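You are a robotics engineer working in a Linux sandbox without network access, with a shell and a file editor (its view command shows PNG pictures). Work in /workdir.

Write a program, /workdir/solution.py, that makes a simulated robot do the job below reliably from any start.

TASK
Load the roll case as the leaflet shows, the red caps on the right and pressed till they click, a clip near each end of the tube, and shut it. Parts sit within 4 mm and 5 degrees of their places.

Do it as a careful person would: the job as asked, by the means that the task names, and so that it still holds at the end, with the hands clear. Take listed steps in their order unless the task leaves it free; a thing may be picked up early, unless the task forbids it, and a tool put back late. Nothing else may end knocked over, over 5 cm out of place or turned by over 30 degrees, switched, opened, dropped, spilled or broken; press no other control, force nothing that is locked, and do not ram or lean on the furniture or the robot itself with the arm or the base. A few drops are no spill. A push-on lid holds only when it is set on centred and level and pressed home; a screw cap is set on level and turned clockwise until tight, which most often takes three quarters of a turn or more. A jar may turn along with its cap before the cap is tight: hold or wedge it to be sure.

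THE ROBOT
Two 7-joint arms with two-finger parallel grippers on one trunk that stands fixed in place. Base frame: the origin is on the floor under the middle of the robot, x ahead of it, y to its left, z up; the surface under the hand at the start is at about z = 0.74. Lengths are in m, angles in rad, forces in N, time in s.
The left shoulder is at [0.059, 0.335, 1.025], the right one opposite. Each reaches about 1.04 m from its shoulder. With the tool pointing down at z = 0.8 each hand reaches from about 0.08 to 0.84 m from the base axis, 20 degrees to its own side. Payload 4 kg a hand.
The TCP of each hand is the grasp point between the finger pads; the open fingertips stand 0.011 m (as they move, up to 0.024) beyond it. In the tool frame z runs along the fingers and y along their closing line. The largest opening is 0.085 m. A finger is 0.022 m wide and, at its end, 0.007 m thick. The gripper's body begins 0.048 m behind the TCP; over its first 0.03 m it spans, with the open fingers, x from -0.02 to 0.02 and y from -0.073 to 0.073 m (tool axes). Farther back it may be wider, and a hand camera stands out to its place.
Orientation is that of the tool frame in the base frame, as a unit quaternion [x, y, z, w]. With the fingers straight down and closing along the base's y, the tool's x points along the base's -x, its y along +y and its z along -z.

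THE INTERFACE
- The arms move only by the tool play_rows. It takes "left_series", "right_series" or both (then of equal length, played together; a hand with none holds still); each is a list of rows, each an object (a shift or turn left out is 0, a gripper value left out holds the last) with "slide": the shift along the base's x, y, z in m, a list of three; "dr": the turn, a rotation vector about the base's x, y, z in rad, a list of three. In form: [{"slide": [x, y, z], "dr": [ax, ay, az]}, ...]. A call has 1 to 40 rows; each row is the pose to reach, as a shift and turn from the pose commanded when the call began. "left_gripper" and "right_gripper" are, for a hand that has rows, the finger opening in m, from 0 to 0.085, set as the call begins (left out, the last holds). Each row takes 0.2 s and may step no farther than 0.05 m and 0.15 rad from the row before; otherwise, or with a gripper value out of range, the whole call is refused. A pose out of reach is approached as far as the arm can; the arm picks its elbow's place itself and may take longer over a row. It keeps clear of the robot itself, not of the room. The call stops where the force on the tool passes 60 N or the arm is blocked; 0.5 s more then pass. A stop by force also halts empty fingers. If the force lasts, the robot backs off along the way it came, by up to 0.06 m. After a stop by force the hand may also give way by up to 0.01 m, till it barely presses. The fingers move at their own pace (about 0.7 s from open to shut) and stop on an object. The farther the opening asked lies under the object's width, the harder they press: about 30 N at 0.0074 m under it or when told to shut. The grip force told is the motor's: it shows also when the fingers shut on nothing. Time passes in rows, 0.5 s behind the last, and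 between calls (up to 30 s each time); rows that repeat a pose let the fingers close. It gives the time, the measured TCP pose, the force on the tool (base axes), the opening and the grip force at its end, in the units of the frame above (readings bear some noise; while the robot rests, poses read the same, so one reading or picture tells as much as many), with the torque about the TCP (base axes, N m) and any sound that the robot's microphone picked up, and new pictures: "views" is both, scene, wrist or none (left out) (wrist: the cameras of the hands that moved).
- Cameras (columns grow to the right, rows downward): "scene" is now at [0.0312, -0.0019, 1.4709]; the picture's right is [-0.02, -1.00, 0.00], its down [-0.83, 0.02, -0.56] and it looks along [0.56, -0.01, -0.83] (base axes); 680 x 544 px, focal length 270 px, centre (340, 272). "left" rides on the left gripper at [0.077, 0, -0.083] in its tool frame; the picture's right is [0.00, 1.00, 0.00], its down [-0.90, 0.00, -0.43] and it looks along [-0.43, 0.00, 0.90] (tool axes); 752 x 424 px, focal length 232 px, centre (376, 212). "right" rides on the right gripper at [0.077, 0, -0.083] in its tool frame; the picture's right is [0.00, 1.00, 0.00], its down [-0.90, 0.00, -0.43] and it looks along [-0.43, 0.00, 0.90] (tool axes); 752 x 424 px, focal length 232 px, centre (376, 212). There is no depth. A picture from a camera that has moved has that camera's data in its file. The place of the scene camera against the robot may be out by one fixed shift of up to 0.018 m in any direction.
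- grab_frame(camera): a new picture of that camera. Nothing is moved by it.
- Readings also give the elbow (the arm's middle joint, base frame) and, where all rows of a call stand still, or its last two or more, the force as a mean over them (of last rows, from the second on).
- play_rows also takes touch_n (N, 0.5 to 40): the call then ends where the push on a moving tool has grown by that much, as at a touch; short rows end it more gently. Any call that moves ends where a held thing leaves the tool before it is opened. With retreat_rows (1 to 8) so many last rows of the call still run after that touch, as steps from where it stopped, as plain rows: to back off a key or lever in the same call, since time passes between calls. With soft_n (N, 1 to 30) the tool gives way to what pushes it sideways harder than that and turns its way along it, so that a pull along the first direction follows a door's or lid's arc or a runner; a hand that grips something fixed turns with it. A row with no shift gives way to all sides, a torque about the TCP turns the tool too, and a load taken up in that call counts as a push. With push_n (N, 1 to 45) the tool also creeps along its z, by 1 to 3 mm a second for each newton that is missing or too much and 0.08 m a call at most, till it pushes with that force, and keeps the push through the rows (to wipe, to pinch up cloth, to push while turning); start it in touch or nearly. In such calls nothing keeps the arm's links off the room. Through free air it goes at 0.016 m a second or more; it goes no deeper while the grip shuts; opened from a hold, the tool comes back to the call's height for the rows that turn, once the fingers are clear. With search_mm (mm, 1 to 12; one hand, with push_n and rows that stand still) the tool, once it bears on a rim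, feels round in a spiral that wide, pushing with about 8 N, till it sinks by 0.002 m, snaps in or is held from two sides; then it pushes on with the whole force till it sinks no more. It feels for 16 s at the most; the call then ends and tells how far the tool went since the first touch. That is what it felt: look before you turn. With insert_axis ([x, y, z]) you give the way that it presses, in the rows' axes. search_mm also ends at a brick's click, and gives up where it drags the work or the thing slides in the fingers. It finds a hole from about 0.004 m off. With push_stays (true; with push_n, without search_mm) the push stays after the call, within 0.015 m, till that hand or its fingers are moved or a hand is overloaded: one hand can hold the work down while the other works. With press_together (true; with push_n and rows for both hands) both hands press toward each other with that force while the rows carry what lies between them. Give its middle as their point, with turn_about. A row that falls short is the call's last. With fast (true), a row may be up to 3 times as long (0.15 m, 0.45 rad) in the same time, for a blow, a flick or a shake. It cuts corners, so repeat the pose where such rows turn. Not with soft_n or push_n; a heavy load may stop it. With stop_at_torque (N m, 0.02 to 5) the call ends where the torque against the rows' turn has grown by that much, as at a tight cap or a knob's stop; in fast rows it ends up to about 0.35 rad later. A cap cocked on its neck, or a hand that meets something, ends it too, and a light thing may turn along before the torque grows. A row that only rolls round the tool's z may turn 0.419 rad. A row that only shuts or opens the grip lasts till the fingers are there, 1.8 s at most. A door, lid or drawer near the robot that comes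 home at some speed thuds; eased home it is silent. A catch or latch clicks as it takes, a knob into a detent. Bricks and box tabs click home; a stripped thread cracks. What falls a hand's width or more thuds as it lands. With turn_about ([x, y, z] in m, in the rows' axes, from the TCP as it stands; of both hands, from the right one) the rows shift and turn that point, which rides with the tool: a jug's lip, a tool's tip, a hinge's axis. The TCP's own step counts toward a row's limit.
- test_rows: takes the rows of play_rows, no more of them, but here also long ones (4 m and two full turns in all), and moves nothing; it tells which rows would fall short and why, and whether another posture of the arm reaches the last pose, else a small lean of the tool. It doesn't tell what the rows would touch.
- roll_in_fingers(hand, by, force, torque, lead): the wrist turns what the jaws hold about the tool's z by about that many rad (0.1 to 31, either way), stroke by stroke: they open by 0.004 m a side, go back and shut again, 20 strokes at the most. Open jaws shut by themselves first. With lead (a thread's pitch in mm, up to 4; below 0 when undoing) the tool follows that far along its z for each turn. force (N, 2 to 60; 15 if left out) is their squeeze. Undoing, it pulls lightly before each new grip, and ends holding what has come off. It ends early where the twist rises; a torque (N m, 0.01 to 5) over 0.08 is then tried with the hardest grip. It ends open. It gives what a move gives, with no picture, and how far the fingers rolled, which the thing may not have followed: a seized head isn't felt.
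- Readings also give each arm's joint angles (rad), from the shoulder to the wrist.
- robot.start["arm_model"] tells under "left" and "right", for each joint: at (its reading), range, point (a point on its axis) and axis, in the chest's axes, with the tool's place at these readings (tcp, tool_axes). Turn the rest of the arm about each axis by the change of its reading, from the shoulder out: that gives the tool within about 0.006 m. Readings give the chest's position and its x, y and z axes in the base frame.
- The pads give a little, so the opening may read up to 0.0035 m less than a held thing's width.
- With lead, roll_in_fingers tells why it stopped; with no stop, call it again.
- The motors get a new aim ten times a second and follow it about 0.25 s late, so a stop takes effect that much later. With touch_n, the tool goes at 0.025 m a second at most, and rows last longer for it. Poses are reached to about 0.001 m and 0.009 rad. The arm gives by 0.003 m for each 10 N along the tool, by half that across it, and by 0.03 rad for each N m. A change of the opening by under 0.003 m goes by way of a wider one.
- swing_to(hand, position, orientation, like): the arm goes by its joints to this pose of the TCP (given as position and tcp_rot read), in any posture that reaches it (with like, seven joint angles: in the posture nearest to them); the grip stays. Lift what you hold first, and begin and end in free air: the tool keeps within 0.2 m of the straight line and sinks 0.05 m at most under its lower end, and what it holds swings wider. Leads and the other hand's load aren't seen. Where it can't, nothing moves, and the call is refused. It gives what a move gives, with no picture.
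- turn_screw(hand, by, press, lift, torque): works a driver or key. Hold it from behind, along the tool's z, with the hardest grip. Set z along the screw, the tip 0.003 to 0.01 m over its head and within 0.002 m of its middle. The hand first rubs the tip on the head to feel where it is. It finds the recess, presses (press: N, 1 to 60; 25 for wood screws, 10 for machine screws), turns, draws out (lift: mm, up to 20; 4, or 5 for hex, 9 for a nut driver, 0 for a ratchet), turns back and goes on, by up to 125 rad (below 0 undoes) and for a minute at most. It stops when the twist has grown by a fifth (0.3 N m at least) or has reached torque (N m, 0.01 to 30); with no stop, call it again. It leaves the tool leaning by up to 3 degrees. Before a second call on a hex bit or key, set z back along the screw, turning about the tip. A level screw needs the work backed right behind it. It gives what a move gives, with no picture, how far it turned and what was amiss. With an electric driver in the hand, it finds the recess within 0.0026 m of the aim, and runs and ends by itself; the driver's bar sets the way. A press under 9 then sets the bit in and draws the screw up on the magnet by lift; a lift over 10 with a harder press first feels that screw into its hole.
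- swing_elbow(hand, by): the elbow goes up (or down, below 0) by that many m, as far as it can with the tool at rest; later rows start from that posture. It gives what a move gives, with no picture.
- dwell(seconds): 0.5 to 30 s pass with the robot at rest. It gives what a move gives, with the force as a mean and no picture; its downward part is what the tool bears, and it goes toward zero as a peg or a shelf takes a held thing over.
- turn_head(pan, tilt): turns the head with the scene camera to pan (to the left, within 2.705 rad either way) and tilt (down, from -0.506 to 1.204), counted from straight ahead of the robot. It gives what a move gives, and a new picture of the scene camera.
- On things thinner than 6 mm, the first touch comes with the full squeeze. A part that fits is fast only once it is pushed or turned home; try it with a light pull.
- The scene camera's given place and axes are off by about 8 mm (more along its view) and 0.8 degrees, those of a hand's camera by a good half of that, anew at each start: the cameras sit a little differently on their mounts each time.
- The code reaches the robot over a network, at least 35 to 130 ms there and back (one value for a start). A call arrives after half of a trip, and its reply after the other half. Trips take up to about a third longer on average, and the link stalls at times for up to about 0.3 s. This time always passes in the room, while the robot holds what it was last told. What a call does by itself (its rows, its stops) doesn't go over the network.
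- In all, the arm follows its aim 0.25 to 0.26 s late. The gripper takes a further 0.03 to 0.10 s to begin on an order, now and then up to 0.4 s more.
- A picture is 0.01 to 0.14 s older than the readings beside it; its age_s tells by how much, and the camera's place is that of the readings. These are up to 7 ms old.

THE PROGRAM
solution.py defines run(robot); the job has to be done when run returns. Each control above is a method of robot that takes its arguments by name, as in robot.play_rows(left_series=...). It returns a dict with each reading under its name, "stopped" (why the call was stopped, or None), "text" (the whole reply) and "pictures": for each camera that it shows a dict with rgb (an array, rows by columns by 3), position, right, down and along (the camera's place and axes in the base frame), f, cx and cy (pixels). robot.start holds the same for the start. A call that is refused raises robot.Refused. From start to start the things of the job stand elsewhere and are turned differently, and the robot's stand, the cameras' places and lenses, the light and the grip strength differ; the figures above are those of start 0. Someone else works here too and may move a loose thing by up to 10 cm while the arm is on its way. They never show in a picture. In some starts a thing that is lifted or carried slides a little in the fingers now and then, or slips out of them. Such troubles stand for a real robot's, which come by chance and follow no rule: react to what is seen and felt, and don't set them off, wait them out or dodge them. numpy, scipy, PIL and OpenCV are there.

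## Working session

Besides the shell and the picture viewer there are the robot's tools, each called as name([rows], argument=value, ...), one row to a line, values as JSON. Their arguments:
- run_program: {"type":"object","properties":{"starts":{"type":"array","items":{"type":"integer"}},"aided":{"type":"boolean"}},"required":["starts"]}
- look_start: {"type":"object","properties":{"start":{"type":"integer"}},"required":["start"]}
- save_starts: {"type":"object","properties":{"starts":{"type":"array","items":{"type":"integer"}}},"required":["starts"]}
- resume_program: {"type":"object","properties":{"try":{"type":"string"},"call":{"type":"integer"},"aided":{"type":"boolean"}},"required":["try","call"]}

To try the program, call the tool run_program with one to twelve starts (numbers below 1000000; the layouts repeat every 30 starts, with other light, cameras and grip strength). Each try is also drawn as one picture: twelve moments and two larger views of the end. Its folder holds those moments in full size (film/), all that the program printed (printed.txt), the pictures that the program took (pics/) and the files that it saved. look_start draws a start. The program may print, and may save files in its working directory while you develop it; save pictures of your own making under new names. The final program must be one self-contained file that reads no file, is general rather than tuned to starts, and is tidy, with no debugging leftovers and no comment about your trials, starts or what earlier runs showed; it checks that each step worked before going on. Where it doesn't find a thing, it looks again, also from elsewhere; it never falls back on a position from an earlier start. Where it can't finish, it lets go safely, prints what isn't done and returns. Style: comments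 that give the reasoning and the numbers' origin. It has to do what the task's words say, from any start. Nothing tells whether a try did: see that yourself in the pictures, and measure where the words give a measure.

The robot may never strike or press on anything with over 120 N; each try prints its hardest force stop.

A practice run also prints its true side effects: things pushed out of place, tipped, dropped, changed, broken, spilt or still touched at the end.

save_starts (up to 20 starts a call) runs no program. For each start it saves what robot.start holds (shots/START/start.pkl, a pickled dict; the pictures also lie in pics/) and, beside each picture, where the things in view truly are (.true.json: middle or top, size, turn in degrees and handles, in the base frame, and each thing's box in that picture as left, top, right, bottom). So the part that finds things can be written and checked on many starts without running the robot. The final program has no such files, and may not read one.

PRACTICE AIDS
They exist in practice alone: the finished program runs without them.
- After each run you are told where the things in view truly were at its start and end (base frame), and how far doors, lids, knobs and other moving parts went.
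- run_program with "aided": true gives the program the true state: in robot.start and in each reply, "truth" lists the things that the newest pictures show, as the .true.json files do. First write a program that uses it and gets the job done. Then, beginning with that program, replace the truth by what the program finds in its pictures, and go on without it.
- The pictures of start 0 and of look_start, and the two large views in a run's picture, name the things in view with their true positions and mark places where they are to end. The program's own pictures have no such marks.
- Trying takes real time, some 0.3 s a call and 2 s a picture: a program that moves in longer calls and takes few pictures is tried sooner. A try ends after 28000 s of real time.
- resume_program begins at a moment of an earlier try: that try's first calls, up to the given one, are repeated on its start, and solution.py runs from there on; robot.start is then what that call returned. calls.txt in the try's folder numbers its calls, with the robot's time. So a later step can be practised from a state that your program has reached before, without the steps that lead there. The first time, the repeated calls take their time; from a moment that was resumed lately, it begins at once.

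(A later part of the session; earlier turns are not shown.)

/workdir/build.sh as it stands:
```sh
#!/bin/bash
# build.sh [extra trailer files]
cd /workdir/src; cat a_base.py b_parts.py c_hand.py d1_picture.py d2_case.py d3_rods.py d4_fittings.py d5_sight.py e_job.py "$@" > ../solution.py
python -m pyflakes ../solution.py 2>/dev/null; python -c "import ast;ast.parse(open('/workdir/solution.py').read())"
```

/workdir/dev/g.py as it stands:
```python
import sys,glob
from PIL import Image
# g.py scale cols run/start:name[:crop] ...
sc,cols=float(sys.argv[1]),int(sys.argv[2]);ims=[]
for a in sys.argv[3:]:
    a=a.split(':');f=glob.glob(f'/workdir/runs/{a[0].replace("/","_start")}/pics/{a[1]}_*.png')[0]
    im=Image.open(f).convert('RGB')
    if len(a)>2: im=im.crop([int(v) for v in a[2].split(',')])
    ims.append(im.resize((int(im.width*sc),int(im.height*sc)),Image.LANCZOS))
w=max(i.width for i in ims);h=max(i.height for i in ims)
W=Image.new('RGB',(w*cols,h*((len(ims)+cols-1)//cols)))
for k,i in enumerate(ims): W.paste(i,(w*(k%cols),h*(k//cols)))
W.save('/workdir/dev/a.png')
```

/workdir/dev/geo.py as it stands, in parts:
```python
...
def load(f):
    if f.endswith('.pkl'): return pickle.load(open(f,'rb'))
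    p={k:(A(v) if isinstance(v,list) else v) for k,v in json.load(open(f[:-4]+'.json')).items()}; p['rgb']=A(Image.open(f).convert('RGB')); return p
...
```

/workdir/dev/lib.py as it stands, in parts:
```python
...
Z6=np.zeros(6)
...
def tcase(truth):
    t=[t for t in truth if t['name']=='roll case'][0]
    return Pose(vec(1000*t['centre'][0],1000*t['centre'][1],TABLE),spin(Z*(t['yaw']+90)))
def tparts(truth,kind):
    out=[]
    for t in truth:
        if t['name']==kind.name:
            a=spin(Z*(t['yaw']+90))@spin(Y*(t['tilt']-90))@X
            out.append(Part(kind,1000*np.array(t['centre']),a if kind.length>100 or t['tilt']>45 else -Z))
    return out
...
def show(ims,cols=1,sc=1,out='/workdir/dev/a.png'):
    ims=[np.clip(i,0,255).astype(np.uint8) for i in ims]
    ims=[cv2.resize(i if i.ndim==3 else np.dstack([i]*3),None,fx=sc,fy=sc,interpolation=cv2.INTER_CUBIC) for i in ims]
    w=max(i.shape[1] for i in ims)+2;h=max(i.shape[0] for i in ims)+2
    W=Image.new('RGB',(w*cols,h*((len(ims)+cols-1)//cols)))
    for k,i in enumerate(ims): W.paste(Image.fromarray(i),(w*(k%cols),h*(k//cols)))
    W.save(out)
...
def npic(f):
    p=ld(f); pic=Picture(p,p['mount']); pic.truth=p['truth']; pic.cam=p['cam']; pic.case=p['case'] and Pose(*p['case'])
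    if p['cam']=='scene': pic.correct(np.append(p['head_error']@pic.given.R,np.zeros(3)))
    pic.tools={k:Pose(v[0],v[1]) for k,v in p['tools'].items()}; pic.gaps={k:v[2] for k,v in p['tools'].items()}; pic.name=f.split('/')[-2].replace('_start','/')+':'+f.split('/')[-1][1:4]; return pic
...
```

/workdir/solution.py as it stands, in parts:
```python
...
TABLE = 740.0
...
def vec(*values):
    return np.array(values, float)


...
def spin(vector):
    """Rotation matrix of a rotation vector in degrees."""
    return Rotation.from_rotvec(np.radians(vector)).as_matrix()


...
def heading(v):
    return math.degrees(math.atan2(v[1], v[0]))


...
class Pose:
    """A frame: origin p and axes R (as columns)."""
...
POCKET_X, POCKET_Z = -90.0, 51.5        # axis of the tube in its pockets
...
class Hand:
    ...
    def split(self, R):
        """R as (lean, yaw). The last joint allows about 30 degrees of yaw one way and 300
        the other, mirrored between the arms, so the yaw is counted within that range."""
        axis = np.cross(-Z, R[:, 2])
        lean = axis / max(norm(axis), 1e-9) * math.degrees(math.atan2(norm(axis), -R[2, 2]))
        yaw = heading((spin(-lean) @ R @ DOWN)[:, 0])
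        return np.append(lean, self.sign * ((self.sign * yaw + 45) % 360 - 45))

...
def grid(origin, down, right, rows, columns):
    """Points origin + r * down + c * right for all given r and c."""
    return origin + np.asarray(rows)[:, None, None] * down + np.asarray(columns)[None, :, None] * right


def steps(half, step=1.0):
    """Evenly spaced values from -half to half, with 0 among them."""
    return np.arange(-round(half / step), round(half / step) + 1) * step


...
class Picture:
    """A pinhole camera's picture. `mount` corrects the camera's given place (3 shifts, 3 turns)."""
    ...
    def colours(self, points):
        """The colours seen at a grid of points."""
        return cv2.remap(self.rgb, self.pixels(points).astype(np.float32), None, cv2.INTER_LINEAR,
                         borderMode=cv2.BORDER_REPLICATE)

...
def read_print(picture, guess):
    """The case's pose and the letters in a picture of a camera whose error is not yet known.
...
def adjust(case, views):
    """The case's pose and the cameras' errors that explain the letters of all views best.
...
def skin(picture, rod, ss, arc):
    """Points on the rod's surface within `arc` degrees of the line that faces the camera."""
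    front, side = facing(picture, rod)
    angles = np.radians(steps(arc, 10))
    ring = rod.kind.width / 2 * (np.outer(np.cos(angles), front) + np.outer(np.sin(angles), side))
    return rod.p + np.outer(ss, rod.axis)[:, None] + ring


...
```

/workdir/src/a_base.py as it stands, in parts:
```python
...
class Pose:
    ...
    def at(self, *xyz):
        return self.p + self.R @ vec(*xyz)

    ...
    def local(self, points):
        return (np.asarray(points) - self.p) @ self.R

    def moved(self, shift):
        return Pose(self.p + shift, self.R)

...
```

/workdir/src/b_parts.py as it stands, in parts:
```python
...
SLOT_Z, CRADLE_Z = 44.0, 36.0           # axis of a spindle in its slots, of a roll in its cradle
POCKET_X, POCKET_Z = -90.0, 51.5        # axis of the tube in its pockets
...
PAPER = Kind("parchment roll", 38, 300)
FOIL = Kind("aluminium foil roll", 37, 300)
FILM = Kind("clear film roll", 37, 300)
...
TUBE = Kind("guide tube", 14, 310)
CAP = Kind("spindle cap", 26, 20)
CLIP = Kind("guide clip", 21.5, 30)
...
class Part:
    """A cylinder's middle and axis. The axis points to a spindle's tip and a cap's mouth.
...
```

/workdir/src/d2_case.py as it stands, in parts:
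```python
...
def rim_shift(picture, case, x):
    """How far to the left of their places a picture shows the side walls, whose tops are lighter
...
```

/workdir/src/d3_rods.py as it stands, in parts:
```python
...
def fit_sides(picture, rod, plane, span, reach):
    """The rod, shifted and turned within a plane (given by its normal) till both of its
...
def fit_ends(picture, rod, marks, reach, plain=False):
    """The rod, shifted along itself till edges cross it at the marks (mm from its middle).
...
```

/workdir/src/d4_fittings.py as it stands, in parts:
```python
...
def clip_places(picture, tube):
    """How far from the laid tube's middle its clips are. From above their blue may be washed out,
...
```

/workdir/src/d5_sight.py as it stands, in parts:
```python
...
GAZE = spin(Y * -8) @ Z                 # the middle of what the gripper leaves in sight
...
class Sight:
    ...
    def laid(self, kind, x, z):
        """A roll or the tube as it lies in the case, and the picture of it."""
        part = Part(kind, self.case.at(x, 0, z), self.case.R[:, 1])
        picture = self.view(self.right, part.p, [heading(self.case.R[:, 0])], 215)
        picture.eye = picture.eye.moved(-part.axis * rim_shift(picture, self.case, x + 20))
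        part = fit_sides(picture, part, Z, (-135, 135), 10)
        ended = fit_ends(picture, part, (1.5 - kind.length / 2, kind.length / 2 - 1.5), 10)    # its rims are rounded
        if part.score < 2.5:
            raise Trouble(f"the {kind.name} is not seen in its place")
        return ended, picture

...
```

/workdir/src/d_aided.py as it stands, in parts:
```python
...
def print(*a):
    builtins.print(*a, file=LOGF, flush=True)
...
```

View /workdir/runs/059_start120007/film.png

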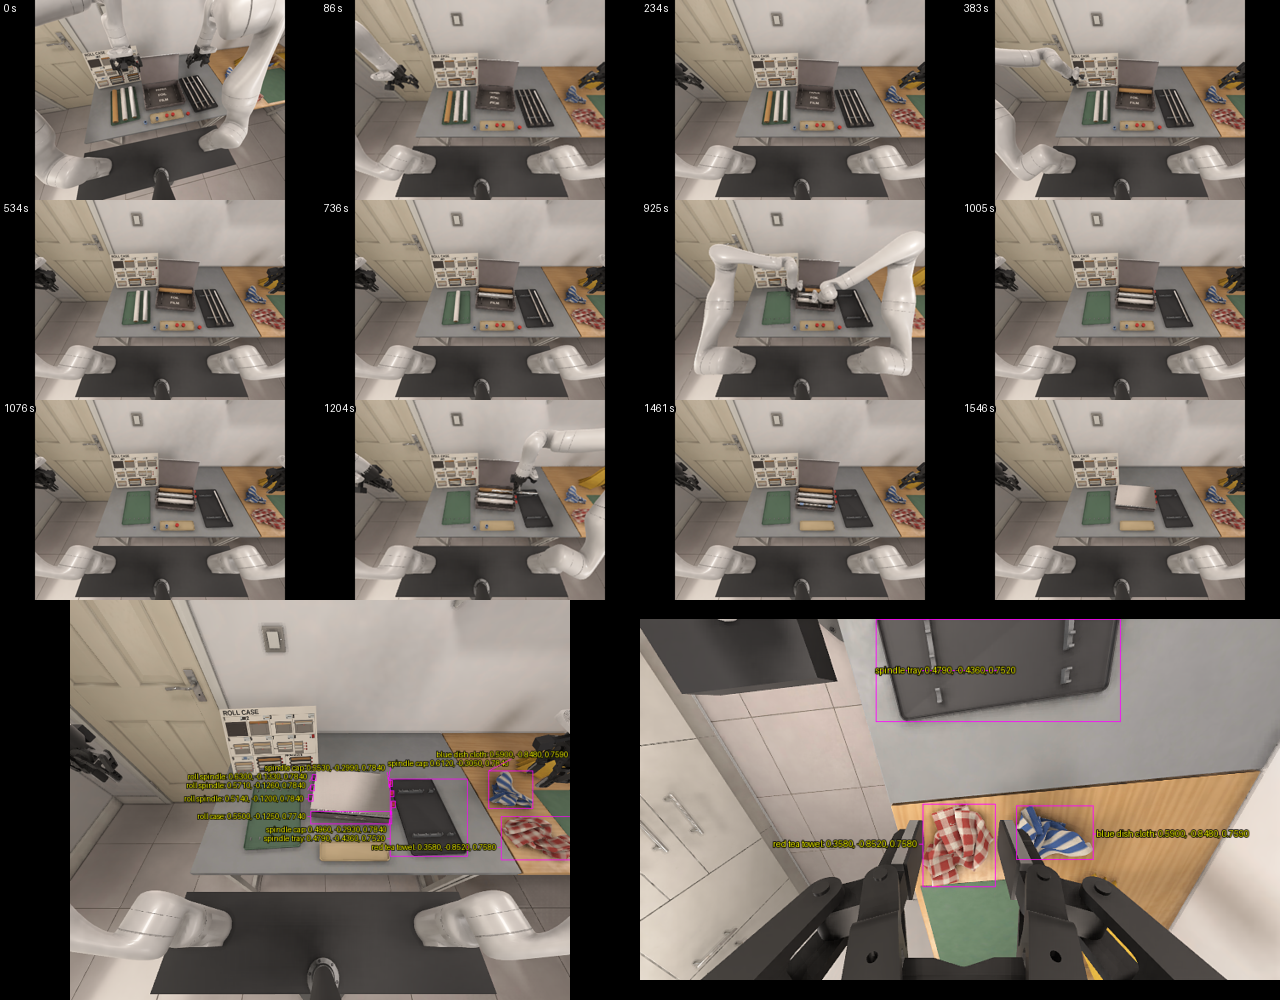

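```bash
cd /workdir && for r in 059_start300015 059_start900020 058_start887 059_start600019 059_start120007; do echo $r $(ls runs/$r/pics | grep png | sort -n | tail -14); done; cat dev/lib.py; cat src/z_look.py; grep -n "^def rim_shift" -A28 solution.py; grep -n "^def fit_ends" -A40 solution.py; grep -n "    def view" -A32 solution.py
```

```text
059_start300015 1000_scene.png 1018_right.png 1034_right.png 1052_right.png 1068_right.png 1075_scene.png 1083_right.png 1087_right.png 1091_right.png 1106_right.png 1110_right.png 1114_right.png 1120_scene.png 1127_scene.png
059_start900020 966_scene.png 978_left.png 982_left.png 990_left.png 1036_left.png 1048_scene.png 1064_right.png 1080_right.png 1086_scene.png 1093_right.png 1097_right.png 1101_right.png 1106_scene.png 1113_scene.png
058_start887 938_left.png 944_left.png 990_left.png 1001_scene.png 1016_right.png 1022_scene.png 1029_right.png 1033_right.png 1037_right.png 1053_right.png 1057_right.png 1061_right.png 1068_scene.png 1074_scene.png
059_start600019 942_left.png 950_left.png 996_left.png 1008_scene.png 1025_right.png 1041_right.png 1049_scene.png 1057_right.png 1063_scene.png 1070_right.png 1074_right.png 1078_right.png 1083_scene.png 1090_scene.png
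059_start120007 1144_left.png 1150_left.png 1197_left.png 1209_scene.png 1224_right.png 1230_scene.png 1237_right.png 1241_right.png 1245_right.png 1261_right.png 1265_right.png 1269_right.png 1275_scene.png 1282_scene.png
import pickle,glob,sys,os,time
for f in ('a_base','b_parts','d1_picture','d2_case','d3_rods','d4_fittings','d5_sight'):
    if os.path.exists(f'/workdir/src/{f}.py'): exec(compile(open(f'/workdir/src/{f}.py').read(),f,'exec'))
from PIL import Image
Z6=np.zeros(6)
def ld(f): return pickle.load(open(f,'rb'))
def files(run,tag): return sorted(glob.glob(f'/workdir/runs/{run}/p*_{tag}.pkl'))
def tcase(truth):
    t=[t for t in truth if t['name']=='roll case'][0]
    return Pose(vec(1000*t['centre'][0],1000*t['centre'][1],TABLE),spin(Z*(t['yaw']+90)))
def tparts(truth,kind):
    out=[]
    for t in truth:
        if t['name']==kind.name:
            a=spin(Z*(t['yaw']+90))@spin(Y*(t['tilt']-90))@X
            out.append(Part(kind,1000*np.array(t['centre']),a if kind.length>100 or t['tilt']>45 else -Z))
    return out
def shot0(s):
    import json
    p=ld(f'/workdir/shots/{s}/start.pkl')['pictures']['scene']; T={}
    for c in ('scene','left','right'):
        for t in json.load(open(f'/workdir/shots/{s}/pics/000_{c}.true.json'))['things']: T[(t['name'],tuple(t['centre']))]=t
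    p['truth']=list(T.values()); return p
def show(ims,cols=1,sc=1,out='/workdir/dev/a.png'):
    ims=[np.clip(i,0,255).astype(np.uint8) for i in ims]
    ims=[cv2.resize(i if i.ndim==3 else np.dstack([i]*3),None,fx=sc,fy=sc,interpolation=cv2.INTER_CUBIC) for i in ims]
    w=max(i.shape[1] for i in ims)+2;h=max(i.shape[0] for i in ims)+2
    W=Image.new('RGB',(w*cols,h*((len(ims)+cols-1)//cols)))
    for k,i in enumerate(ims): W.paste(Image.fromarray(i),(w*(k%cols),h*(k//cols)))
    W.save(out)
np.set_printoptions(precision=2,suppress=True,linewidth=170)
_M={}
def mounts(run):
    if run not in _M:
        t=tcase(ld(files(run,'scene_survey')[0])['truth']); views=[]
        for side in ('right','left'):
            v=[]
            for f in files(run,side+'_cal'):
                pic=Picture(ld(f),Z6)
                try: L=find_letters(pic,find_print(pic,t,30,4))
                except Trouble: continue
                if len(L)>=5: v.append((pic,L))
            views.append(v)
        c,m,e=adjust(t,views); _M[run]={'right':m[0],'left':m[1],'case':c,'scene':Z6}
    return _M[run]
def pic_of(f):
    p=ld(f); run=f.split('/')[-2]; pic=Picture(p,mounts(run)[p['cam']]); pic.truth=p['truth']; pic.cam=p['cam']
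    pic.tools={k:Pose(v[0],v[1]) for k,v in p['tools'].items()}; pic.gaps={k:v[2] for k,v in p['tools'].items()}; pic.name=run[-1]+':'+f.split('/')[-1][1:4]; return pic
RUNS=['021_start0','020_start1']+[f'023_start{k}' for k in range(2,8)]
def npic(f):
    p=ld(f); pic=Picture(p,p['mount']); pic.truth=p['truth']; pic.cam=p['cam']; pic.case=p['case'] and Pose(*p['case'])
    if p['cam']=='scene': pic.correct(np.append(p['head_error']@pic.given.R,np.zeros(3)))
    pic.tools={k:Pose(v[0],v[1]) for k,v in p['tools'].items()}; pic.gaps={k:v[2] for k,v in p['tools'].items()}; pic.name=f.split('/')[-2].replace('_start','/')+':'+f.split('/')[-1][1:4]; return pic
def pn(run,n): return npic(glob.glob(f'/workdir/runs/{run.replace("/","_start")}/p{n:03d}_*.pkl')[0])


# force the extra looks at held rods
_fit_held = fit_held
CNT = {'n': 0}
def fit_held(p, rod, tool):
    r = _fit_held(p, rod, tool); CNT['n'] += 1
    log('SEE fitheld', rod.kind.name, round(r.score, 2), 'end', tool.local(r.end()), 'err', err(r) @ tool.R)
    if CNT['n'] % 3: r.score = min(r.score, 2.0)
    else: r.score = min(r.score, 3.0)
    return r
567:def rim_shift(picture, case, x):
568-    """How far to the left of their places a picture shows the side walls, whose tops are lighter
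569-    than their inner faces. That is what remains of the camera's error near this x."""
570-    ts, found = steps(5, 0.25), []
571-    for side in (1, -1):
572-        points = grid(case.at(x, side * (WALL - 5), RIM), case.R[:, 0], case.R[:, 1], steps(3), ts)
573-        found.append(peak(side * ndimage.gaussian_filter1d(picture.colours(points).mean((0, 2)), 3, order=1), ts))
574-    return np.mean(found) if np.ptp(found) < 4 else 0.0
575-
576-
577-# ---------------------------------------------------------------- finding rods
578-
579-def spot_rods(picture, kind, centre, reach, turn=90, toward=X):
580-    """Level rods of about this kind's size that are lighter than the ground on both sides,
581-    with their middles within reach of the centre and at its height. The clearest comes first."""
582-    inner, outer = round(kind.width / 6 - 1), round(kind.width / 3.2 + 2)
583-    ss, ts = steps(reach + 150, 5), steps(reach + 40, 2)
584-    peaks = []
585-    for angle in steps(turn, 2):
586-        axis = spin(Z * angle) @ toward
587-        points = grid(centre, axis, np.cross(Z, axis), ss, ts)
588-        red = cv2.blur(picture.colours(points)[..., 0], (3, 1))     # both trays are darkest in red
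589-        on = np.minimum(np.roll(red, inner, 1), np.roll(red, -inner, 1))
590-        beside = np.maximum(np.roll(red, outer, 1), np.roll(red, -outer, 1))
591-        ridge = np.maximum(1 - beside / (on + 1), -0.2) * picture.shows(points)
592-        score = cv2.blur(ridge, (1, round(kind.length / 10) * 2 - 1)) * (np.hypot(*np.ix_(ss, ts)) < reach)
593-        for i, j in np.argwhere((score > 0.15) & (score == cv2.dilate(score, np.ones((41, 9))))):
594-            peaks.append(Part(kind, points[i, j], axis, score[i, j]))
595-    rods = []
655:def fit_ends(picture, rod, marks, reach, plain=False):
656-    """The rod, shifted along itself till edges cross it at the marks (mm from its middle).
657-    Where the ground is plain, an edge with the rod's stripes beyond it is only a reflection."""
658-    shifts, fits = steps(reach, 0.5), []
659-    for mark in marks:
660-        points = skin(picture, rod, mark + shifts, 40)
661-        step = np.gradient(picture.colours(points).mean(1), axis=0) * picture.shows(points).all(1)[:, None]
662-        edge = np.linalg.norm(ndimage.gaussian_filter1d(step, 2, axis=0), axis=1)
663-        stripes = np.linalg.norm(picture.colours(points + rod.axis * 5).std(1), axis=1)
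664-        fits.append(np.sqrt(edge / (1 + plain * ndimage.uniform_filter1d(stripes, 7) / 10)))
665-    joint = np.prod([ndimage.maximum_filter1d(fit, 7) + fit / 10 for fit in fits], axis=0)
666-    near = abs(shifts - shifts[joint.argmax()]) <= 3
667-    shift = np.mean([peak(fit[near], shifts[near]) for fit in fits])
668-    return Part(rod.kind, rod.p + rod.axis * shift, rod.axis, min(fit[near].max() for fit in fits))
669-
670-
671-def fit_held(picture, rod, tool):
672-    """A held rod, from the sight of its end. It may have sagged about the line between the pads,
673-    or slid a little, but it stays in their plane."""
674-    half, grip = rod.kind.length / 2, (tool.p - rod.p) @ rod.axis
675-    pivot, fits = rod.p + rod.axis * grip, []
676-    for angle in steps(15):
677-        for slid in (-4, 0, 4):
678-            axis = spin(tool.R[:, 1] * angle) @ rod.axis
679-            guess = Part(rod.kind, pivot + tool.R[:, 2] * slid - axis * grip, axis)
680-            sides = fit_sides(picture, guess, tool.R[:, 1], (max(half - 170, 30), half - 12), 3)
681-            fit = fit_ends(picture, sides, (half,), 15, plain=True)
682-            fit.score = (sides.score - max(norm(np.cross(fit.p - pivot, fit.axis)) - 3, 0) / 10) * fit.score ** 0.25
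683-            fits.append(fit)
684-    return max(fits, key=lambda fit: fit.score)
685-
686-
687-def tell_apart(picture, rod, wanted):
688-    """The rod with its ends fitted. A thin one is the tube, which is fetched last, or a spindle,
689-    whose bright shaft is 32 mm longer. In the tray a spindle's dark head is toward the robot."""
690-    if rod.kind.width > 20:
691-        return fit_ends(picture, rod, (-150, 150), 25)
692-    tube = fit_ends(picture, Part(TUBE, rod.p, rod.axis), (-155, 155), 35)
693-    shaft = fit_ends(picture, rod, (-171, 171), 35)
694-    if wanted is TUBE or tube.score > shaft.score:
695-        return tube
865:    def view(self, hand, target, yaws, distance, aside=0.0):
866-        """A picture of the target from above, the camera `aside` along the fingers' closing line.
867-        The hand takes the first yaw that suits, and leans if the arm is too short or too long.
868-        The open fingertips stay above all that lies on the table."""
869-        level = unit((target - hand.shoulder) * vec(1, 1, 0))
870-        poses = []
871-        for lean in (0, 15, -15, 30):
872-            for yaw in yaws:
873-                R = spin(np.cross(level, Z) * lean) @ spin(Z * yaw) @ DOWN
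874-                poses.append(placing(EYE.p + GAZE * distance - Y * aside, target, R))
875-        hand.go(hand.rise(), grip=85)
876-        hand.travel(*hand.choose([pose.moved(Z * max(0, TABLE + 190 - pose.p[2])), pose] for pose in poses
877-                                 if hand.stretch(pose) < 220 and self.clear_of_case(pose, 85)
878-                                 and min(pose.at(0, side * 50, 11)[2] for side in (1, -1)) > TABLE + 45))
879-        return self.look(hand)
880-
881-    def clear_of_case(self, pose, opening):
882-        """Whether the fingers, their links and the camera keep off the case and its open lid."""
883-        corners = [(11, opening / 2 + 7, FINGER - 12 * (opening / 85) ** 2), (11, opening / 2 + 14, -15),
884-                   (20, opening / 2 + 35, -35), (20, 73, -48), (45, 45, -120)]
885-        points = [(x * i, y * j, z) for x, y, z in corners for i in (1, -1) for j in (1, -1)]
886-        x, y, z = self.case.local(pose.world(points + [(100, 25, -70), (100, -25, -70)])).T
887-        box = (abs(x) < 110) & (abs(y) < WALL + 22) & (z < np.where((x < -100) & (abs(y) < WALL - 8), 40, RIM + 4))
888-        lid = (x > HINGE[0] - 15 + 0.4 * (z - RIM)) & (abs(y) < WALL + 15) & (z < RIM + LID)
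889-        return not (box | lid).any()
890-
891-    def on_table(self, part):
892-        """Whether a part is neither in the case nor one of the pictures on the leaflet behind it."""
893-        x, y, _ = self.case.local(part.p)
894-        return x < 130 and (x < -112 or abs(y) > WALL + 30) and part.p[0] > 150 and abs(part.p[1]) < 540
895-
896-    def survey(self):
897-        """Find the case, and by it the errors of all three cameras."""
--
941:    def views_of_print(self, hand):
942-        """Turned and leaning views, the highest first: they tell a camera's error from the case's."""
943-        views = []
944-        for x, y, z, yaw, lean in ((-20, 0, 150, 0, 10), (-40, 30, 100, 30, 10), (-10, -50, 150, 90, 0),
945-                                   (-50, 20, 120, 150, 0), (-20, 0, 95, 90, 22), (0, 10, 105, 0, 25)):
946-            pose = Pose(self.case.at(x, y * hand.sign, z),
947-                        self.case.R @ spin(Y * -lean) @ spin(Z * yaw * hand.sign) @ DOWN)
948-            pose = hand.drawn_in(pose, 215)
949-            if not (self.clear_of_case(pose, 85) and hand.can(pose)):
950-                continue
951-            hand.travel(pose, grip=85)
952-            picture = self.look(hand)
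953-            self.case, letters = read_print(picture, self.case)
954-            if len(letters) >= 5:
955-                views.append((picture, letters))
956-        hand.park()
957-        if len(views) < 3:
958-            raise Trouble(f"the {hand.side} camera cannot read the case's print")
959-        return views
960-
961-    def rod(self, kind):
962-        """A loose roll, spindle or tube; of several, the leftmost."""
963-        thick = kind.width > 20
964-        like, level = (FOIL, Z * 22) if thick else (SPINDLE, Z * 24)    # axes' heights in the trays
965-        for turn, picture in zip((30, 90, 90), self.overviews()):
966-            rough = [rod for rod in spot_rods(picture, like, WORKPLACE + level, 620, turn)
967-                     if rod.score > 10 / turn and self.on_table(rod)]
968-            while rough:
969-                first = rough[0]
970-                group = [rod for rod in rough[:4] if norm(rod.p - first.p) < 170 and abs(rod.axis @ first.axis) > 0.98]
971-                rough = [rod for rod in rough if rod not in group]
972-                hand = self.left if first.p[1] > 0 else self.right
973-                try:
```

```bash
cd /workdir && python dev/g.py 1.2 2 059/300015:1083:130,130,630,300 059/300015:1106:130,130,630,300 059/900020:1093:130,130,630,300 059/120007:1261:130,130,630,300 058/887:1029:130,130,630,300 058/887:1053:130,130,630,300 059/600019:1025:130,130,630,300 059/600019:1041:130,130,630,300 059/600019:1057:130,130,630,300; cat runs/059_start300015/pics/1106_right.json; ls runs/059_start300015/pics | tail -5; ls runs | awk -F_ '{print $1}' | uniq -c | tail -22; for r in $(ls runs | awk -F_ '{print $1}' | uniq | tail -25); do echo $r $(ls runs/${r}_*/p*laid*.pkl 2>/dev/null | wc -l); done
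```

```text
{"position": [0.5726, 0.06, 0.9744], "right": [-0.1727, 0.9786, 0.1122], "down": [0.778, 0.0657, 0.6248], "along": [0.6041, 0.1952, -0.7727], "f": 232.1, "cx": 376.0, "cy": 212.0, "age_s": 0.031}940_left.png
944_left.json
944_left.png
987_left.json
987_left.png
      1 032
      1 033
      8 034
     10 035
     12 036
     12 037
     10 038
     12 045
     12 046
     12 047
     12 048
     12 049
      3 050
      4 051
     12 052
     12 053
      1 054
      1 055
      1 056
      1 057
     12 058
     12 059
029 0
030 2
031 35
032 0
033 5
034 109
035 116
036 152
037 169
038 95
045 159
046 173
047 135
048 0
049 0
050 38
051 41
052 0
053 0
054 0
055 0
056 0
057 0
058 0
059 0
```

View /workdir/dev/a.png

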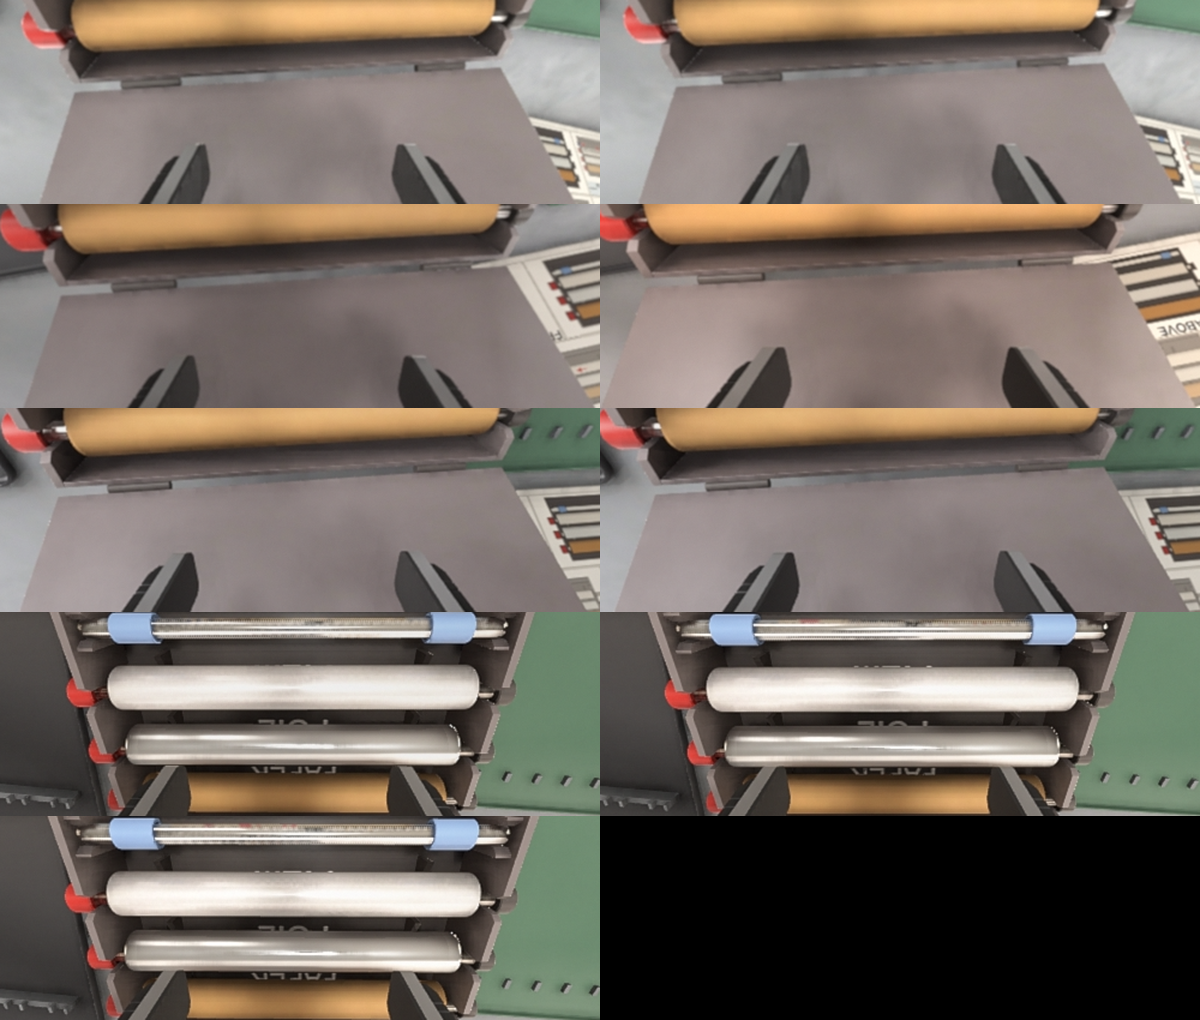

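```bash
cd /workdir && cat > dev/laiderr.py <<'E'
exec(open('/workdir/dev/lib.py').read())
from multiprocessing import Pool
def one(f):
    try: pic=npic(f)
    except Exception as e: return None
    case=pic.case; t=tcase(pic.truth) if any(t['name']=='roll case' for t in pic.truth) else None
    if t is None: return None
    c=case.local(pic.eye.p+ (pic.tools['right'].R@GAZE)*215)
    best=min([(PAPER,79),(FOIL,21),(FILM,-37),(TUBE,-90)],key=lambda k:abs(k[1]-c[0])); kind,x=best
    caps=[p for p in tparts(pic.truth,CAP) if p.p[2]>778]
    if len(caps)<1: return None
    z=POCKET_Z if kind is TUBE else CRADLE_Z+1
    part=Part(kind,case.at(x,0,z),case.R[:,1]); rs=rim_shift(pic,case,x+20)
    pic.eye=pic.eye.moved(-part.axis*rs)
    part=fit_sides(pic,part,Z,(-135,135),10); e=fit_ends(pic,part,(1.5-kind.length/2,kind.length/2-1.5),10)
    if kind is TUBE:
        pl=[p+case.local(e.p)[1] for p in clip_places(pic,e)]; tr=sorted(t.local(p.p)[1] for p in tparts(pic.truth,CLIP))
        if len(tr)<2: return None
        if len(pl)<2: return (pic.name,'clip',99,rs,0)
        d=[min(pl)-tr[0],max(pl)-tr[1]]
        return (pic.name,'clip',max(d,key=abs),rs,0)
    tr=tparts(pic.truth,kind)
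    if not tr: return None
    ty=t.local(tr[0].p)[1]
    return (pic.name,kind.name,case.local(e.p)[1]-ty,rs,ty)
fs=[f for r in ('036','037','038','045','046','047','050','051') for f in sorted(glob.glob(f'/workdir/runs/{r}_*/p*laid*.pkl'))]
R=[r for r in Pool(8).map(one,fs) if r]
for k in sorted({r[1] for r in R}):
    rr=[r for r in R if r[1]==k]; e=np.array([r[2] for r in rr]); ok=abs(e)<50
    print(k,len(e),'missed',(~ok).sum(),'mean %.2f sd %.2f max %.2f'%(e[ok].mean(),e[ok].std(),abs(e[ok]).max()))
    for r in sorted(rr,key=lambda r:-abs(r[2]))[:6]: print('   ',r[0],'err %.2f rim %.2f true %.2f'%r[2:])
E
time python dev/laiderr.py
```

```text
aluminium foil roll 189 missed 0 mean 0.00 sd 0.42 max 1.05
    047/118:099 err 1.05 rim 0.35 true -0.60
    047/118:102 err 0.96 rim 0.43 true -0.60
    036/75:101 err -0.93 rim -0.94 true 2.95
    045/242:107 err -0.87 rim 0.19 true 2.77
    045/211:106 err 0.85 rim 0.49 true -0.15
    038/106:123 err -0.85 rim 0.49 true 1.40
clear film roll 189 missed 0 mean -0.14 sd 0.49 max 1.24
    037/86:115 err -1.24 rim -1.10 true 2.98
    037/86:109 err -1.15 rim -1.05 true 2.98
    037/86:112 err -1.14 rim -1.20 true 2.98
    045/107:108 err -1.03 rim -0.54 true 2.29
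    037/89:106 err -1.02 rim -0.29 true 1.63
    045/107:105 err -0.99 rim -0.43 true 3.26
clip 152 missed 0 mean -0.17 sd 1.13 max 2.53
    037/81:096 err 2.53 rim -0.62 true 0.00
    037/89:095 err -2.49 rim -0.43 true 0.00
    036/77:096 err -2.47 rim -0.53 true 0.00
    046/257:098 err -2.27 rim 0.17 true 0.00
    038/100:112 err 2.15 rim -1.19 true 0.00
    036/77:095 err -2.04 rim -0.76 true 0.00
parchment roll 189 missed 0 mean -0.16 sd 0.57 max 1.91
    045/242:106 err -1.91 rim 0.53 true 2.79
    045/242:103 err -1.88 rim 0.70 true 3.79
    045/242:109 err -1.79 rim 0.41 true 1.79
    050/415:126 err -1.58 rim -0.45 true 1.00
    050/415:120 err -1.58 rim -1.13 true 1.00
    050/415:123 err -1.52 rim -0.53 true 1.00
real	0m6.314s
user	0m8.174s
sys	0m2.867s
```

```bash
cd /workdir && sed -n '/^def skin/,/^def fit_ends/p' solution.py; cat > dev/clipmiss.py <<'E'
exec(open('/workdir/dev/lib.py').read())
import json
run='/workdir/runs/059_start600019/pics/'
def shot(f):
    s=json.load(open(f[:-3]+'json')); s['rgb']=np.array(Image.open(f).convert('RGB')); return s
case=Pose(vec(536,-6,TABLE),spin(Z*4.55))
fs=sorted(glob.glob(run+'*.png'),key=lambda f:int(f.split('/')[-1].split('_')[0]))
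views=[]
for side in ('right','left'):
    v=[]
    for f in [f for f in fs if side in f][:8]:
        pic=Picture(shot(f),Z6)
        try: _,L=read_print(pic,case)
        except Trouble: continue
        if len(L)>=5: v.append((pic,L)); print(f[-14:],len(L))
    views.append(v)
case,m,e=adjust(case,views); print(case.p,heading(case.R[:,0]),m,e)
ims=[]
for n in (1025,1041,1057):
    pic=Picture(shot(run+f'{n}_right.png'),m[0])
    part=Part(TUBE,case.at(POCKET_X,0,POCKET_Z),case.R[:,1]); rs=rim_shift(pic,case,POCKET_X+20)
    pic.eye=pic.eye.moved(-part.axis*rs)
    p=fit_sides(pic,part,Z,(-135,135),10); t=fit_ends(pic,p,(-153.5,153.5),10)
    print(n,rs,case.local(t.p),t.axis@case.R,p.score,clip_places(pic,t),clip_places(pic,part))
    ss=steps(150,.5); fl=pic.colours(skin(pic,Part(CLIP,t.p,t.axis),ss,50)[:,[0,-1]])[...,2]
    print(fl[::15].T.round(0), np.percentile(fl.mean(1),(50,92)))
    ims.append(pic.colours(grid(t.p,np.cross(Z,t.axis),t.axis,steps(20,.25),steps(165,.25))))
show(ims)
E
python dev/clipmiss.py
```

```text
def skin(picture, rod, ss, arc):
    """Points on the rod's surface within `arc` degrees of the line that faces the camera."""
    front, side = facing(picture, rod)
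    angles = np.radians(steps(arc, 10))
    ring = rod.kind.width / 2 * (np.outer(np.cos(angles), front) + np.outer(np.sin(angles), side))
    return rod.p + np.outer(ss, rod.axis)[:, None] + ring


def fit_ends(picture, rod, marks, reach, plain=False):
/000_right.png 11
/023_right.png 13
/026_right.png 13
/031_right.png 13
/044_right.png 13
/134_right.png 9
s/000_left.png 6
s/060_left.png 13
s/063_left.png 11
s/068_left.png 13
s/074_left.png 9
s/081_left.png 13
s/108_left.png 8
[535.25  -5.7  740.  ] 4.471030666856253 [[ 3.4  -1.18 -0.22  0.3  -0.08 -0.15]
 [ 0.83  1.07 -1.8   0.57 -0.22 -0.2 ]] 0.1573877841699982
1025 0.03521971781504185 [-89.11   8.36  51.5 ] [0. 1. 0.] 4.2343526 [np.float64(-122.9), np.float64(104.9)] [np.float64(-113.9), np.float64(112.9)]
[[ 42.  40. 200. 190. 191. 193.  74.  17.  22.  32.  34.  36.  38.  40.  39.  39.  44.  45.  52.  58.  59.  60.  54.  44.  38.  39.  36.  36.  36.  35.  25.  20. 161.
  199. 197. 197. 125.  26.  44.  70.  47.]
 [ 52.  41. 215. 213. 214. 215.  93.  58.  61.  64.  67.  68.  74.  75.  75.  74.  77.  80.  88.  95.  96.  96.  89.  84.  81.  78.  75.  71.  68.  67.  67.  62. 152.
  210. 208. 207. 130.  39.  49.  60.  42.]] [ 58.82 202.66]
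1041 0.06294860383997658 [-98.38   7.73  51.5 ] [-0.  1.  0.] 4.106404 [np.float64(0.8999999999999986)] [np.float64(-112.4), np.float64(113.4)]
[[121. 133. 239. 238. 238. 239.  93. 127. 137. 147. 148. 151. 155. 164. 185. 217. 223. 235. 236. 237. 237. 236. 236. 234. 231. 206. 182. 170. 164. 160. 155. 154. 111.
  239. 238. 237. 236. 134. 115. 122.  48.]
 [ 41.  89.  98. 102. 101. 101. 107. 111. 116. 115. 114. 116. 117. 124. 123. 125. 124. 123. 130. 131. 134. 134. 134. 134. 129. 127. 127. 125. 125. 132. 128. 123. 122.
  121. 117. 117. 107.  96.  40.  49.  63.]] [154.13 184.06]
1057 0.14383723767950485 [-89.43  -0.35  51.5 ] [-0.  1.  0.] 4.5586505 [np.float64(-112.4), np.float64(113.9)] [np.float64(-112.4), np.float64(113.4)]
[[ 46.  46.  40. 122. 210. 215. 213. 161.  30.  30.  40.  41.  43.  42.  43.  49.  46.  50.  57.  66.  70.  72.  75.  66.  57.  51.  49.  46.  44.  39.  37.  24.  19.
   85. 203. 203. 204. 209.  30.  50.  73.]
 [ 73.  64.  39. 106. 215. 216. 218. 182.  64.  66.  69.  72.  74.  77.  78.  78.  80.  82.  85.  93.  96.  96.  95.  91.  85.  82.  80.  77.  75.  72.  69.  67.  66.
   93. 223. 223. 222. 223.  39.  47.  70.]] [ 64.45 213.59]
```

View /workdir/dev/a.png

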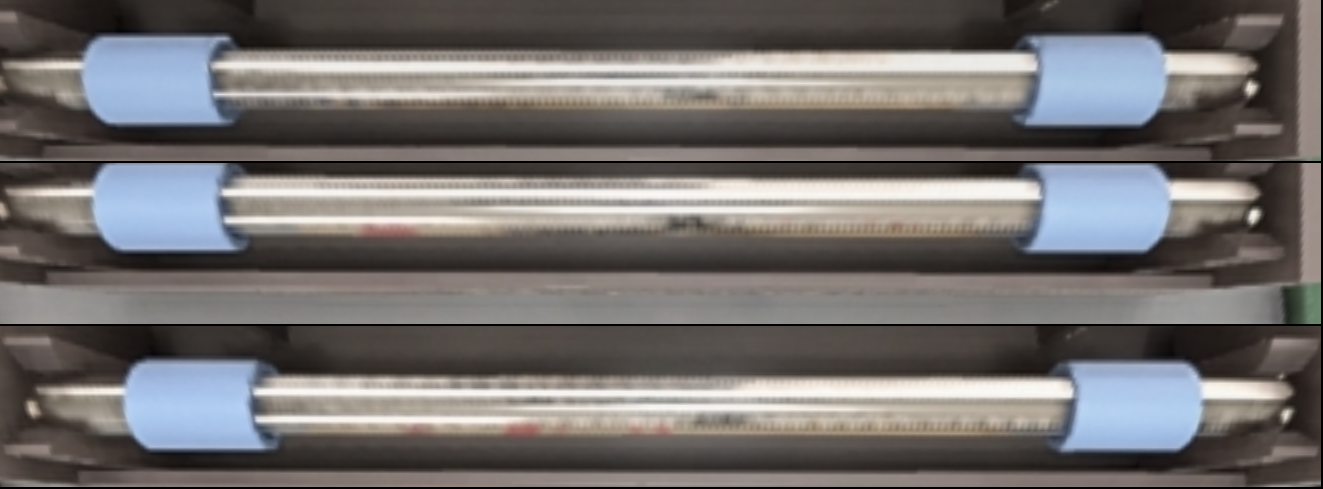

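```bash
cd /workdir && python - <<'E'
f='src/d5_sight.py'; s=open(f).read()
old='''        """A roll or the tube as it lies in the case, and the picture of it."""
'''
new='''        """A roll or the tube as it lies in the case, and the picture of it. Its sides are sought
        within less than a third of its width, or the front wall might pass for one of the tube's."""
'''
assert s.count(old)==1; s=s.replace(old,new)
old='part = fit_sides(picture, part, Z, (-135, 135), 10)'
assert s.count(old)==1; s=s.replace(old,'part = fit_sides(picture, part, Z, (-135, 135), min(10, round(kind.width * 0.3)))')
open(f,'w').write(s)
E
sed -n '/^def fit_sides/,/^def facing/p' solution.py | head -40
cat > dev/tubereach.py <<'E'
exec(open('/workdir/dev/lib.py').read())
from multiprocessing import Pool
def one(f):
    try: pic=npic(f)
    except Exception as e: return None
    case=pic.case
    c=case.local(pic.eye.p+ (pic.tools['right'].R@GAZE)*215)
    if c[0]>-65: return None
    part=Part(TUBE,case.at(-90,0,POCKET_Z),case.R[:,1]); pic.eye=pic.eye.moved(-part.axis*rim_shift(pic,case,-70))
    out=[]
    for r in (10,4):
        p=fit_sides(pic,part,Z,(-135,135),r); e=fit_ends(pic,p,(-153.5,153.5),10)
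        pl=[q+case.local(e.p)[1] for q in clip_places(pic,e)]
        out+=[case.local(p.p)[0]+90,p.score,min(pl),max(pl)]
    return out
fs=[f for r in ('034','035','036','037','038','045','046','047','050','051') for f in sorted(glob.glob(f'/workdir/runs/{r}_*/p*laid*.pkl'))]
A=np.array([r for r in Pool(8).map(one,fs) if r])
print(len(A)); print('dx10',A[:,0].min(),A[:,0].max(),'dx4',A[:,4].min(),A[:,4].max(),'score10',A[:,1].min(),'score4',A[:,5].min(),'place diff',abs(A[:,2:4]-A[:,6:8]).max())
E
python dev/tubereach.py; sed -i 's/(-135,135),10); t=/(-135,135),4); t=/' dev/clipmiss.py; python dev/clipmiss.py | grep '^10'; ./build.sh; python dev/lint.py; diff solution.py dev/solution_tidy_1430.py
```

```text
def fit_sides(picture, rod, plane, span, reach):
    """The rod, shifted and turned within a plane (given by its normal) till both of its
    outlines lie on edges. Only the stretch `span` along it is looked at."""
    front, side = facing(picture, rod)
    radius = rod.kind.width / 2
    half = round(2 * radius / math.sqrt(1 - (radius / ((picture.eye.p - rod.p) @ front)) ** 2))
    ss, ts = np.arange(*span, 2.0), steps(half / 2 + reach + 3, 0.5)
    points = grid(rod.p, rod.axis, side, ss, ts)
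    slope = cv2.GaussianBlur(np.gradient(picture.colours(points), axis=1), (0, 0), 1, sigmaY=1.5)
    # The root lets a faint edge all along count for more than a bright gleam here and there.
    edge = np.sqrt(np.minimum(np.linalg.norm(slope, axis=2), 30)) * picture.shows(points)
    pair = np.sqrt(edge[:, :-2 * half] * edge[:, 2 * half:])
    seen = pair[:, pair.shape[1] // 2] > 0
    if seen.sum() < 15:
        return Part(rod.kind, rod.p, rod.axis)
    ss, pair, shifts = ss[seen], pair[seen], steps(reach, 0.5)
    share = np.linspace(0, 1, len(ss))
    columns = 2 * (shifts[:, None, None] * (1 - share) + shifts[None, :, None] * share + reach + 3)
    fit = ndimage.map_coordinates(pair, np.broadcast_arrays(np.arange(len(ss)), columns), order=1).mean(2)
    i, j = np.unravel_index(fit.argmax(), fit.shape)
    ends = []
    for s, t in ((ss[0], peak(fit[:, j], shifts)), (ss[-1], peak(fit[i], shifts))):
        ray = rod.p + rod.axis * s + side * t - picture.eye.p
        ends.append(picture.eye.p + ray * ((rod.p - picture.eye.p) @ plane) / (ray @ plane))
    axis = unit(ends[1] - ends[0])
    return Part(rod.kind, ends[0] - axis * ss[0], axis, fit[i, j])


def fit_level(top, slanted, rod):
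    """A loose rod's line. The height of its tray's rests is more exact than two views give it,
    unless it lies beside them, or is the tube and rides up to 8 mm higher on its clips."""
    rod = fit_sides(top, rod, Z, (-135, 135), 6)
    rise = meeting((top, slanted), (rod.p, fit_sides(slanted, rod, Z, (-90, 90), 10).p))[2] - rod.p[2]
    if rise < -8 or 3 < rise < 12 and rod.kind.width < 20:
        rod.p = top.spot(top.pixels(rod.p), max(rod.p[2] + rise - 1, TABLE + rod.kind.width / 2))
    return rod


def skin(picture, rod, ss, arc):
    """Points on the rod's surface within `arc` degrees of the line that faces the camera."""
1025 0.03521971781504185 [-89.11   8.36  51.5 ] [0. 1. 0.] 4.2343526 [np.float64(-122.9), np.float64(104.9)] [np.float64(-113.9), np.float64(112.9)]
1041 0.06294860383997658 [-89.35  -0.35  51.5 ] [-0.01  1.    0.  ] 3.9869268 [np.float64(-112.40000000000002), np.float64(113.9)] [np.float64(-112.4), np.float64(113.4)]
1057 0.14383723767950485 [-89.43  -0.35  51.5 ] [-0.  1.  0.] 4.5586505 [np.float64(-112.4), np.float64(113.9)] [np.float64(-112.4), np.float64(113.4)]
long []
[]
1587
1018,1019c1018
<         """A roll or the tube as it lies in the case, and the picture of it. Its sides are sought
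<         within less than a third of its width, or the front wall might pass for one of the tube's."""
---
>         """A roll or the tube as it lies in the case, and the picture of it."""
1023c1022
<         part = fit_sides(picture, part, Z, (-135, 135), min(10, round(kind.width * 0.3)))
---
>         part = fit_sides(picture, part, Z, (-135, 135), 10)
multiprocessing.pool.RemoteTraceback: 
"""
Traceback (most recent call last):
  File "/workdir/dev/tubereach.py", line 14, in one
    out+=[case.local(p.p)[0]+90,p.score,min(pl),max(pl)]
                                        ~~~^^^^
ValueError: min() iterable argument is empty
"""

The above exception was the direct cause of the following exception:

Traceback (most recent call last):
  File "/workdir/dev/tubereach.py", line 17, in <module>
    A=np.array([r for r in Pool(8).map(one,fs) if r])
                           ~~~~~~~~~~~^^^^^^^^
ValueError: min() iterable argument is empty
```

```bash
cd /workdir && sed -i 's/out+=\[case.local(p.p)\[0\]+90,p.score,min(pl),max(pl)\]/out+=[case.local(p.p)[0]+90,p.score,min(pl,default=0),max(pl,default=0)]\n        if len(pl)<2: print("few",pic.name,r,c,out[-4:])/' dev/tubereach.py && python dev/tubereach.py
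```

```text
few 035/90:103 10 [-94.33  -3.12  54.29] [np.float64(-1.2194678850102036), np.float32(3.8744326), np.float64(-138.64399005837015), np.float64(-138.64399005837015)]
few 035/90:103 4 [-94.33  -3.12  54.29] [np.float64(-0.45451327518676976), np.float32(3.7130747), np.float64(-134.68450509201924), np.float64(-134.68450509201924)]
few 035/90:105 10 [-97.66  -0.98  58.04] [np.float64(-8.748663992365408), np.float32(3.905146), 0, 0]
few 035/90:105 4 [-97.66  -0.98  58.04] [np.float64(-0.43810770940157795), np.float32(3.797261), np.float64(-138.1151678530411), np.float64(-138.1151678530411)]
few 035/90:107 10 [-94.62  -2.47  59.09] [np.float64(-0.8085896837975781), np.float32(3.9308884), np.float64(-138.60929247994798), np.float64(-138.60929247994798)]
few 035/90:107 4 [-94.62  -2.47  59.09] [np.float64(-0.23800535518878974), np.float32(3.8735533), np.float64(-137.6740018278938), np.float64(-137.6740018278938)]
few 035/90:109 10 [-94.44  -1.66  58.29] [np.float64(-0.8900532076456642), np.float32(3.8906856), np.float64(-138.56624097289233), np.float64(-138.56624097289233)]
few 035/90:109 4 [-94.44  -1.66  58.29] [np.float64(-0.28131144396520824), np.float32(3.8661852), np.float64(-137.53635487418433), np.float64(-137.53635487418433)]
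189
dx10 -8.748663992365408 2.370928599443218 dx4 -0.5630511169475625 2.370928599443218 score10 3.8744325637817383 score4 3.7130746841430664 place diff 138.1151678530411
```

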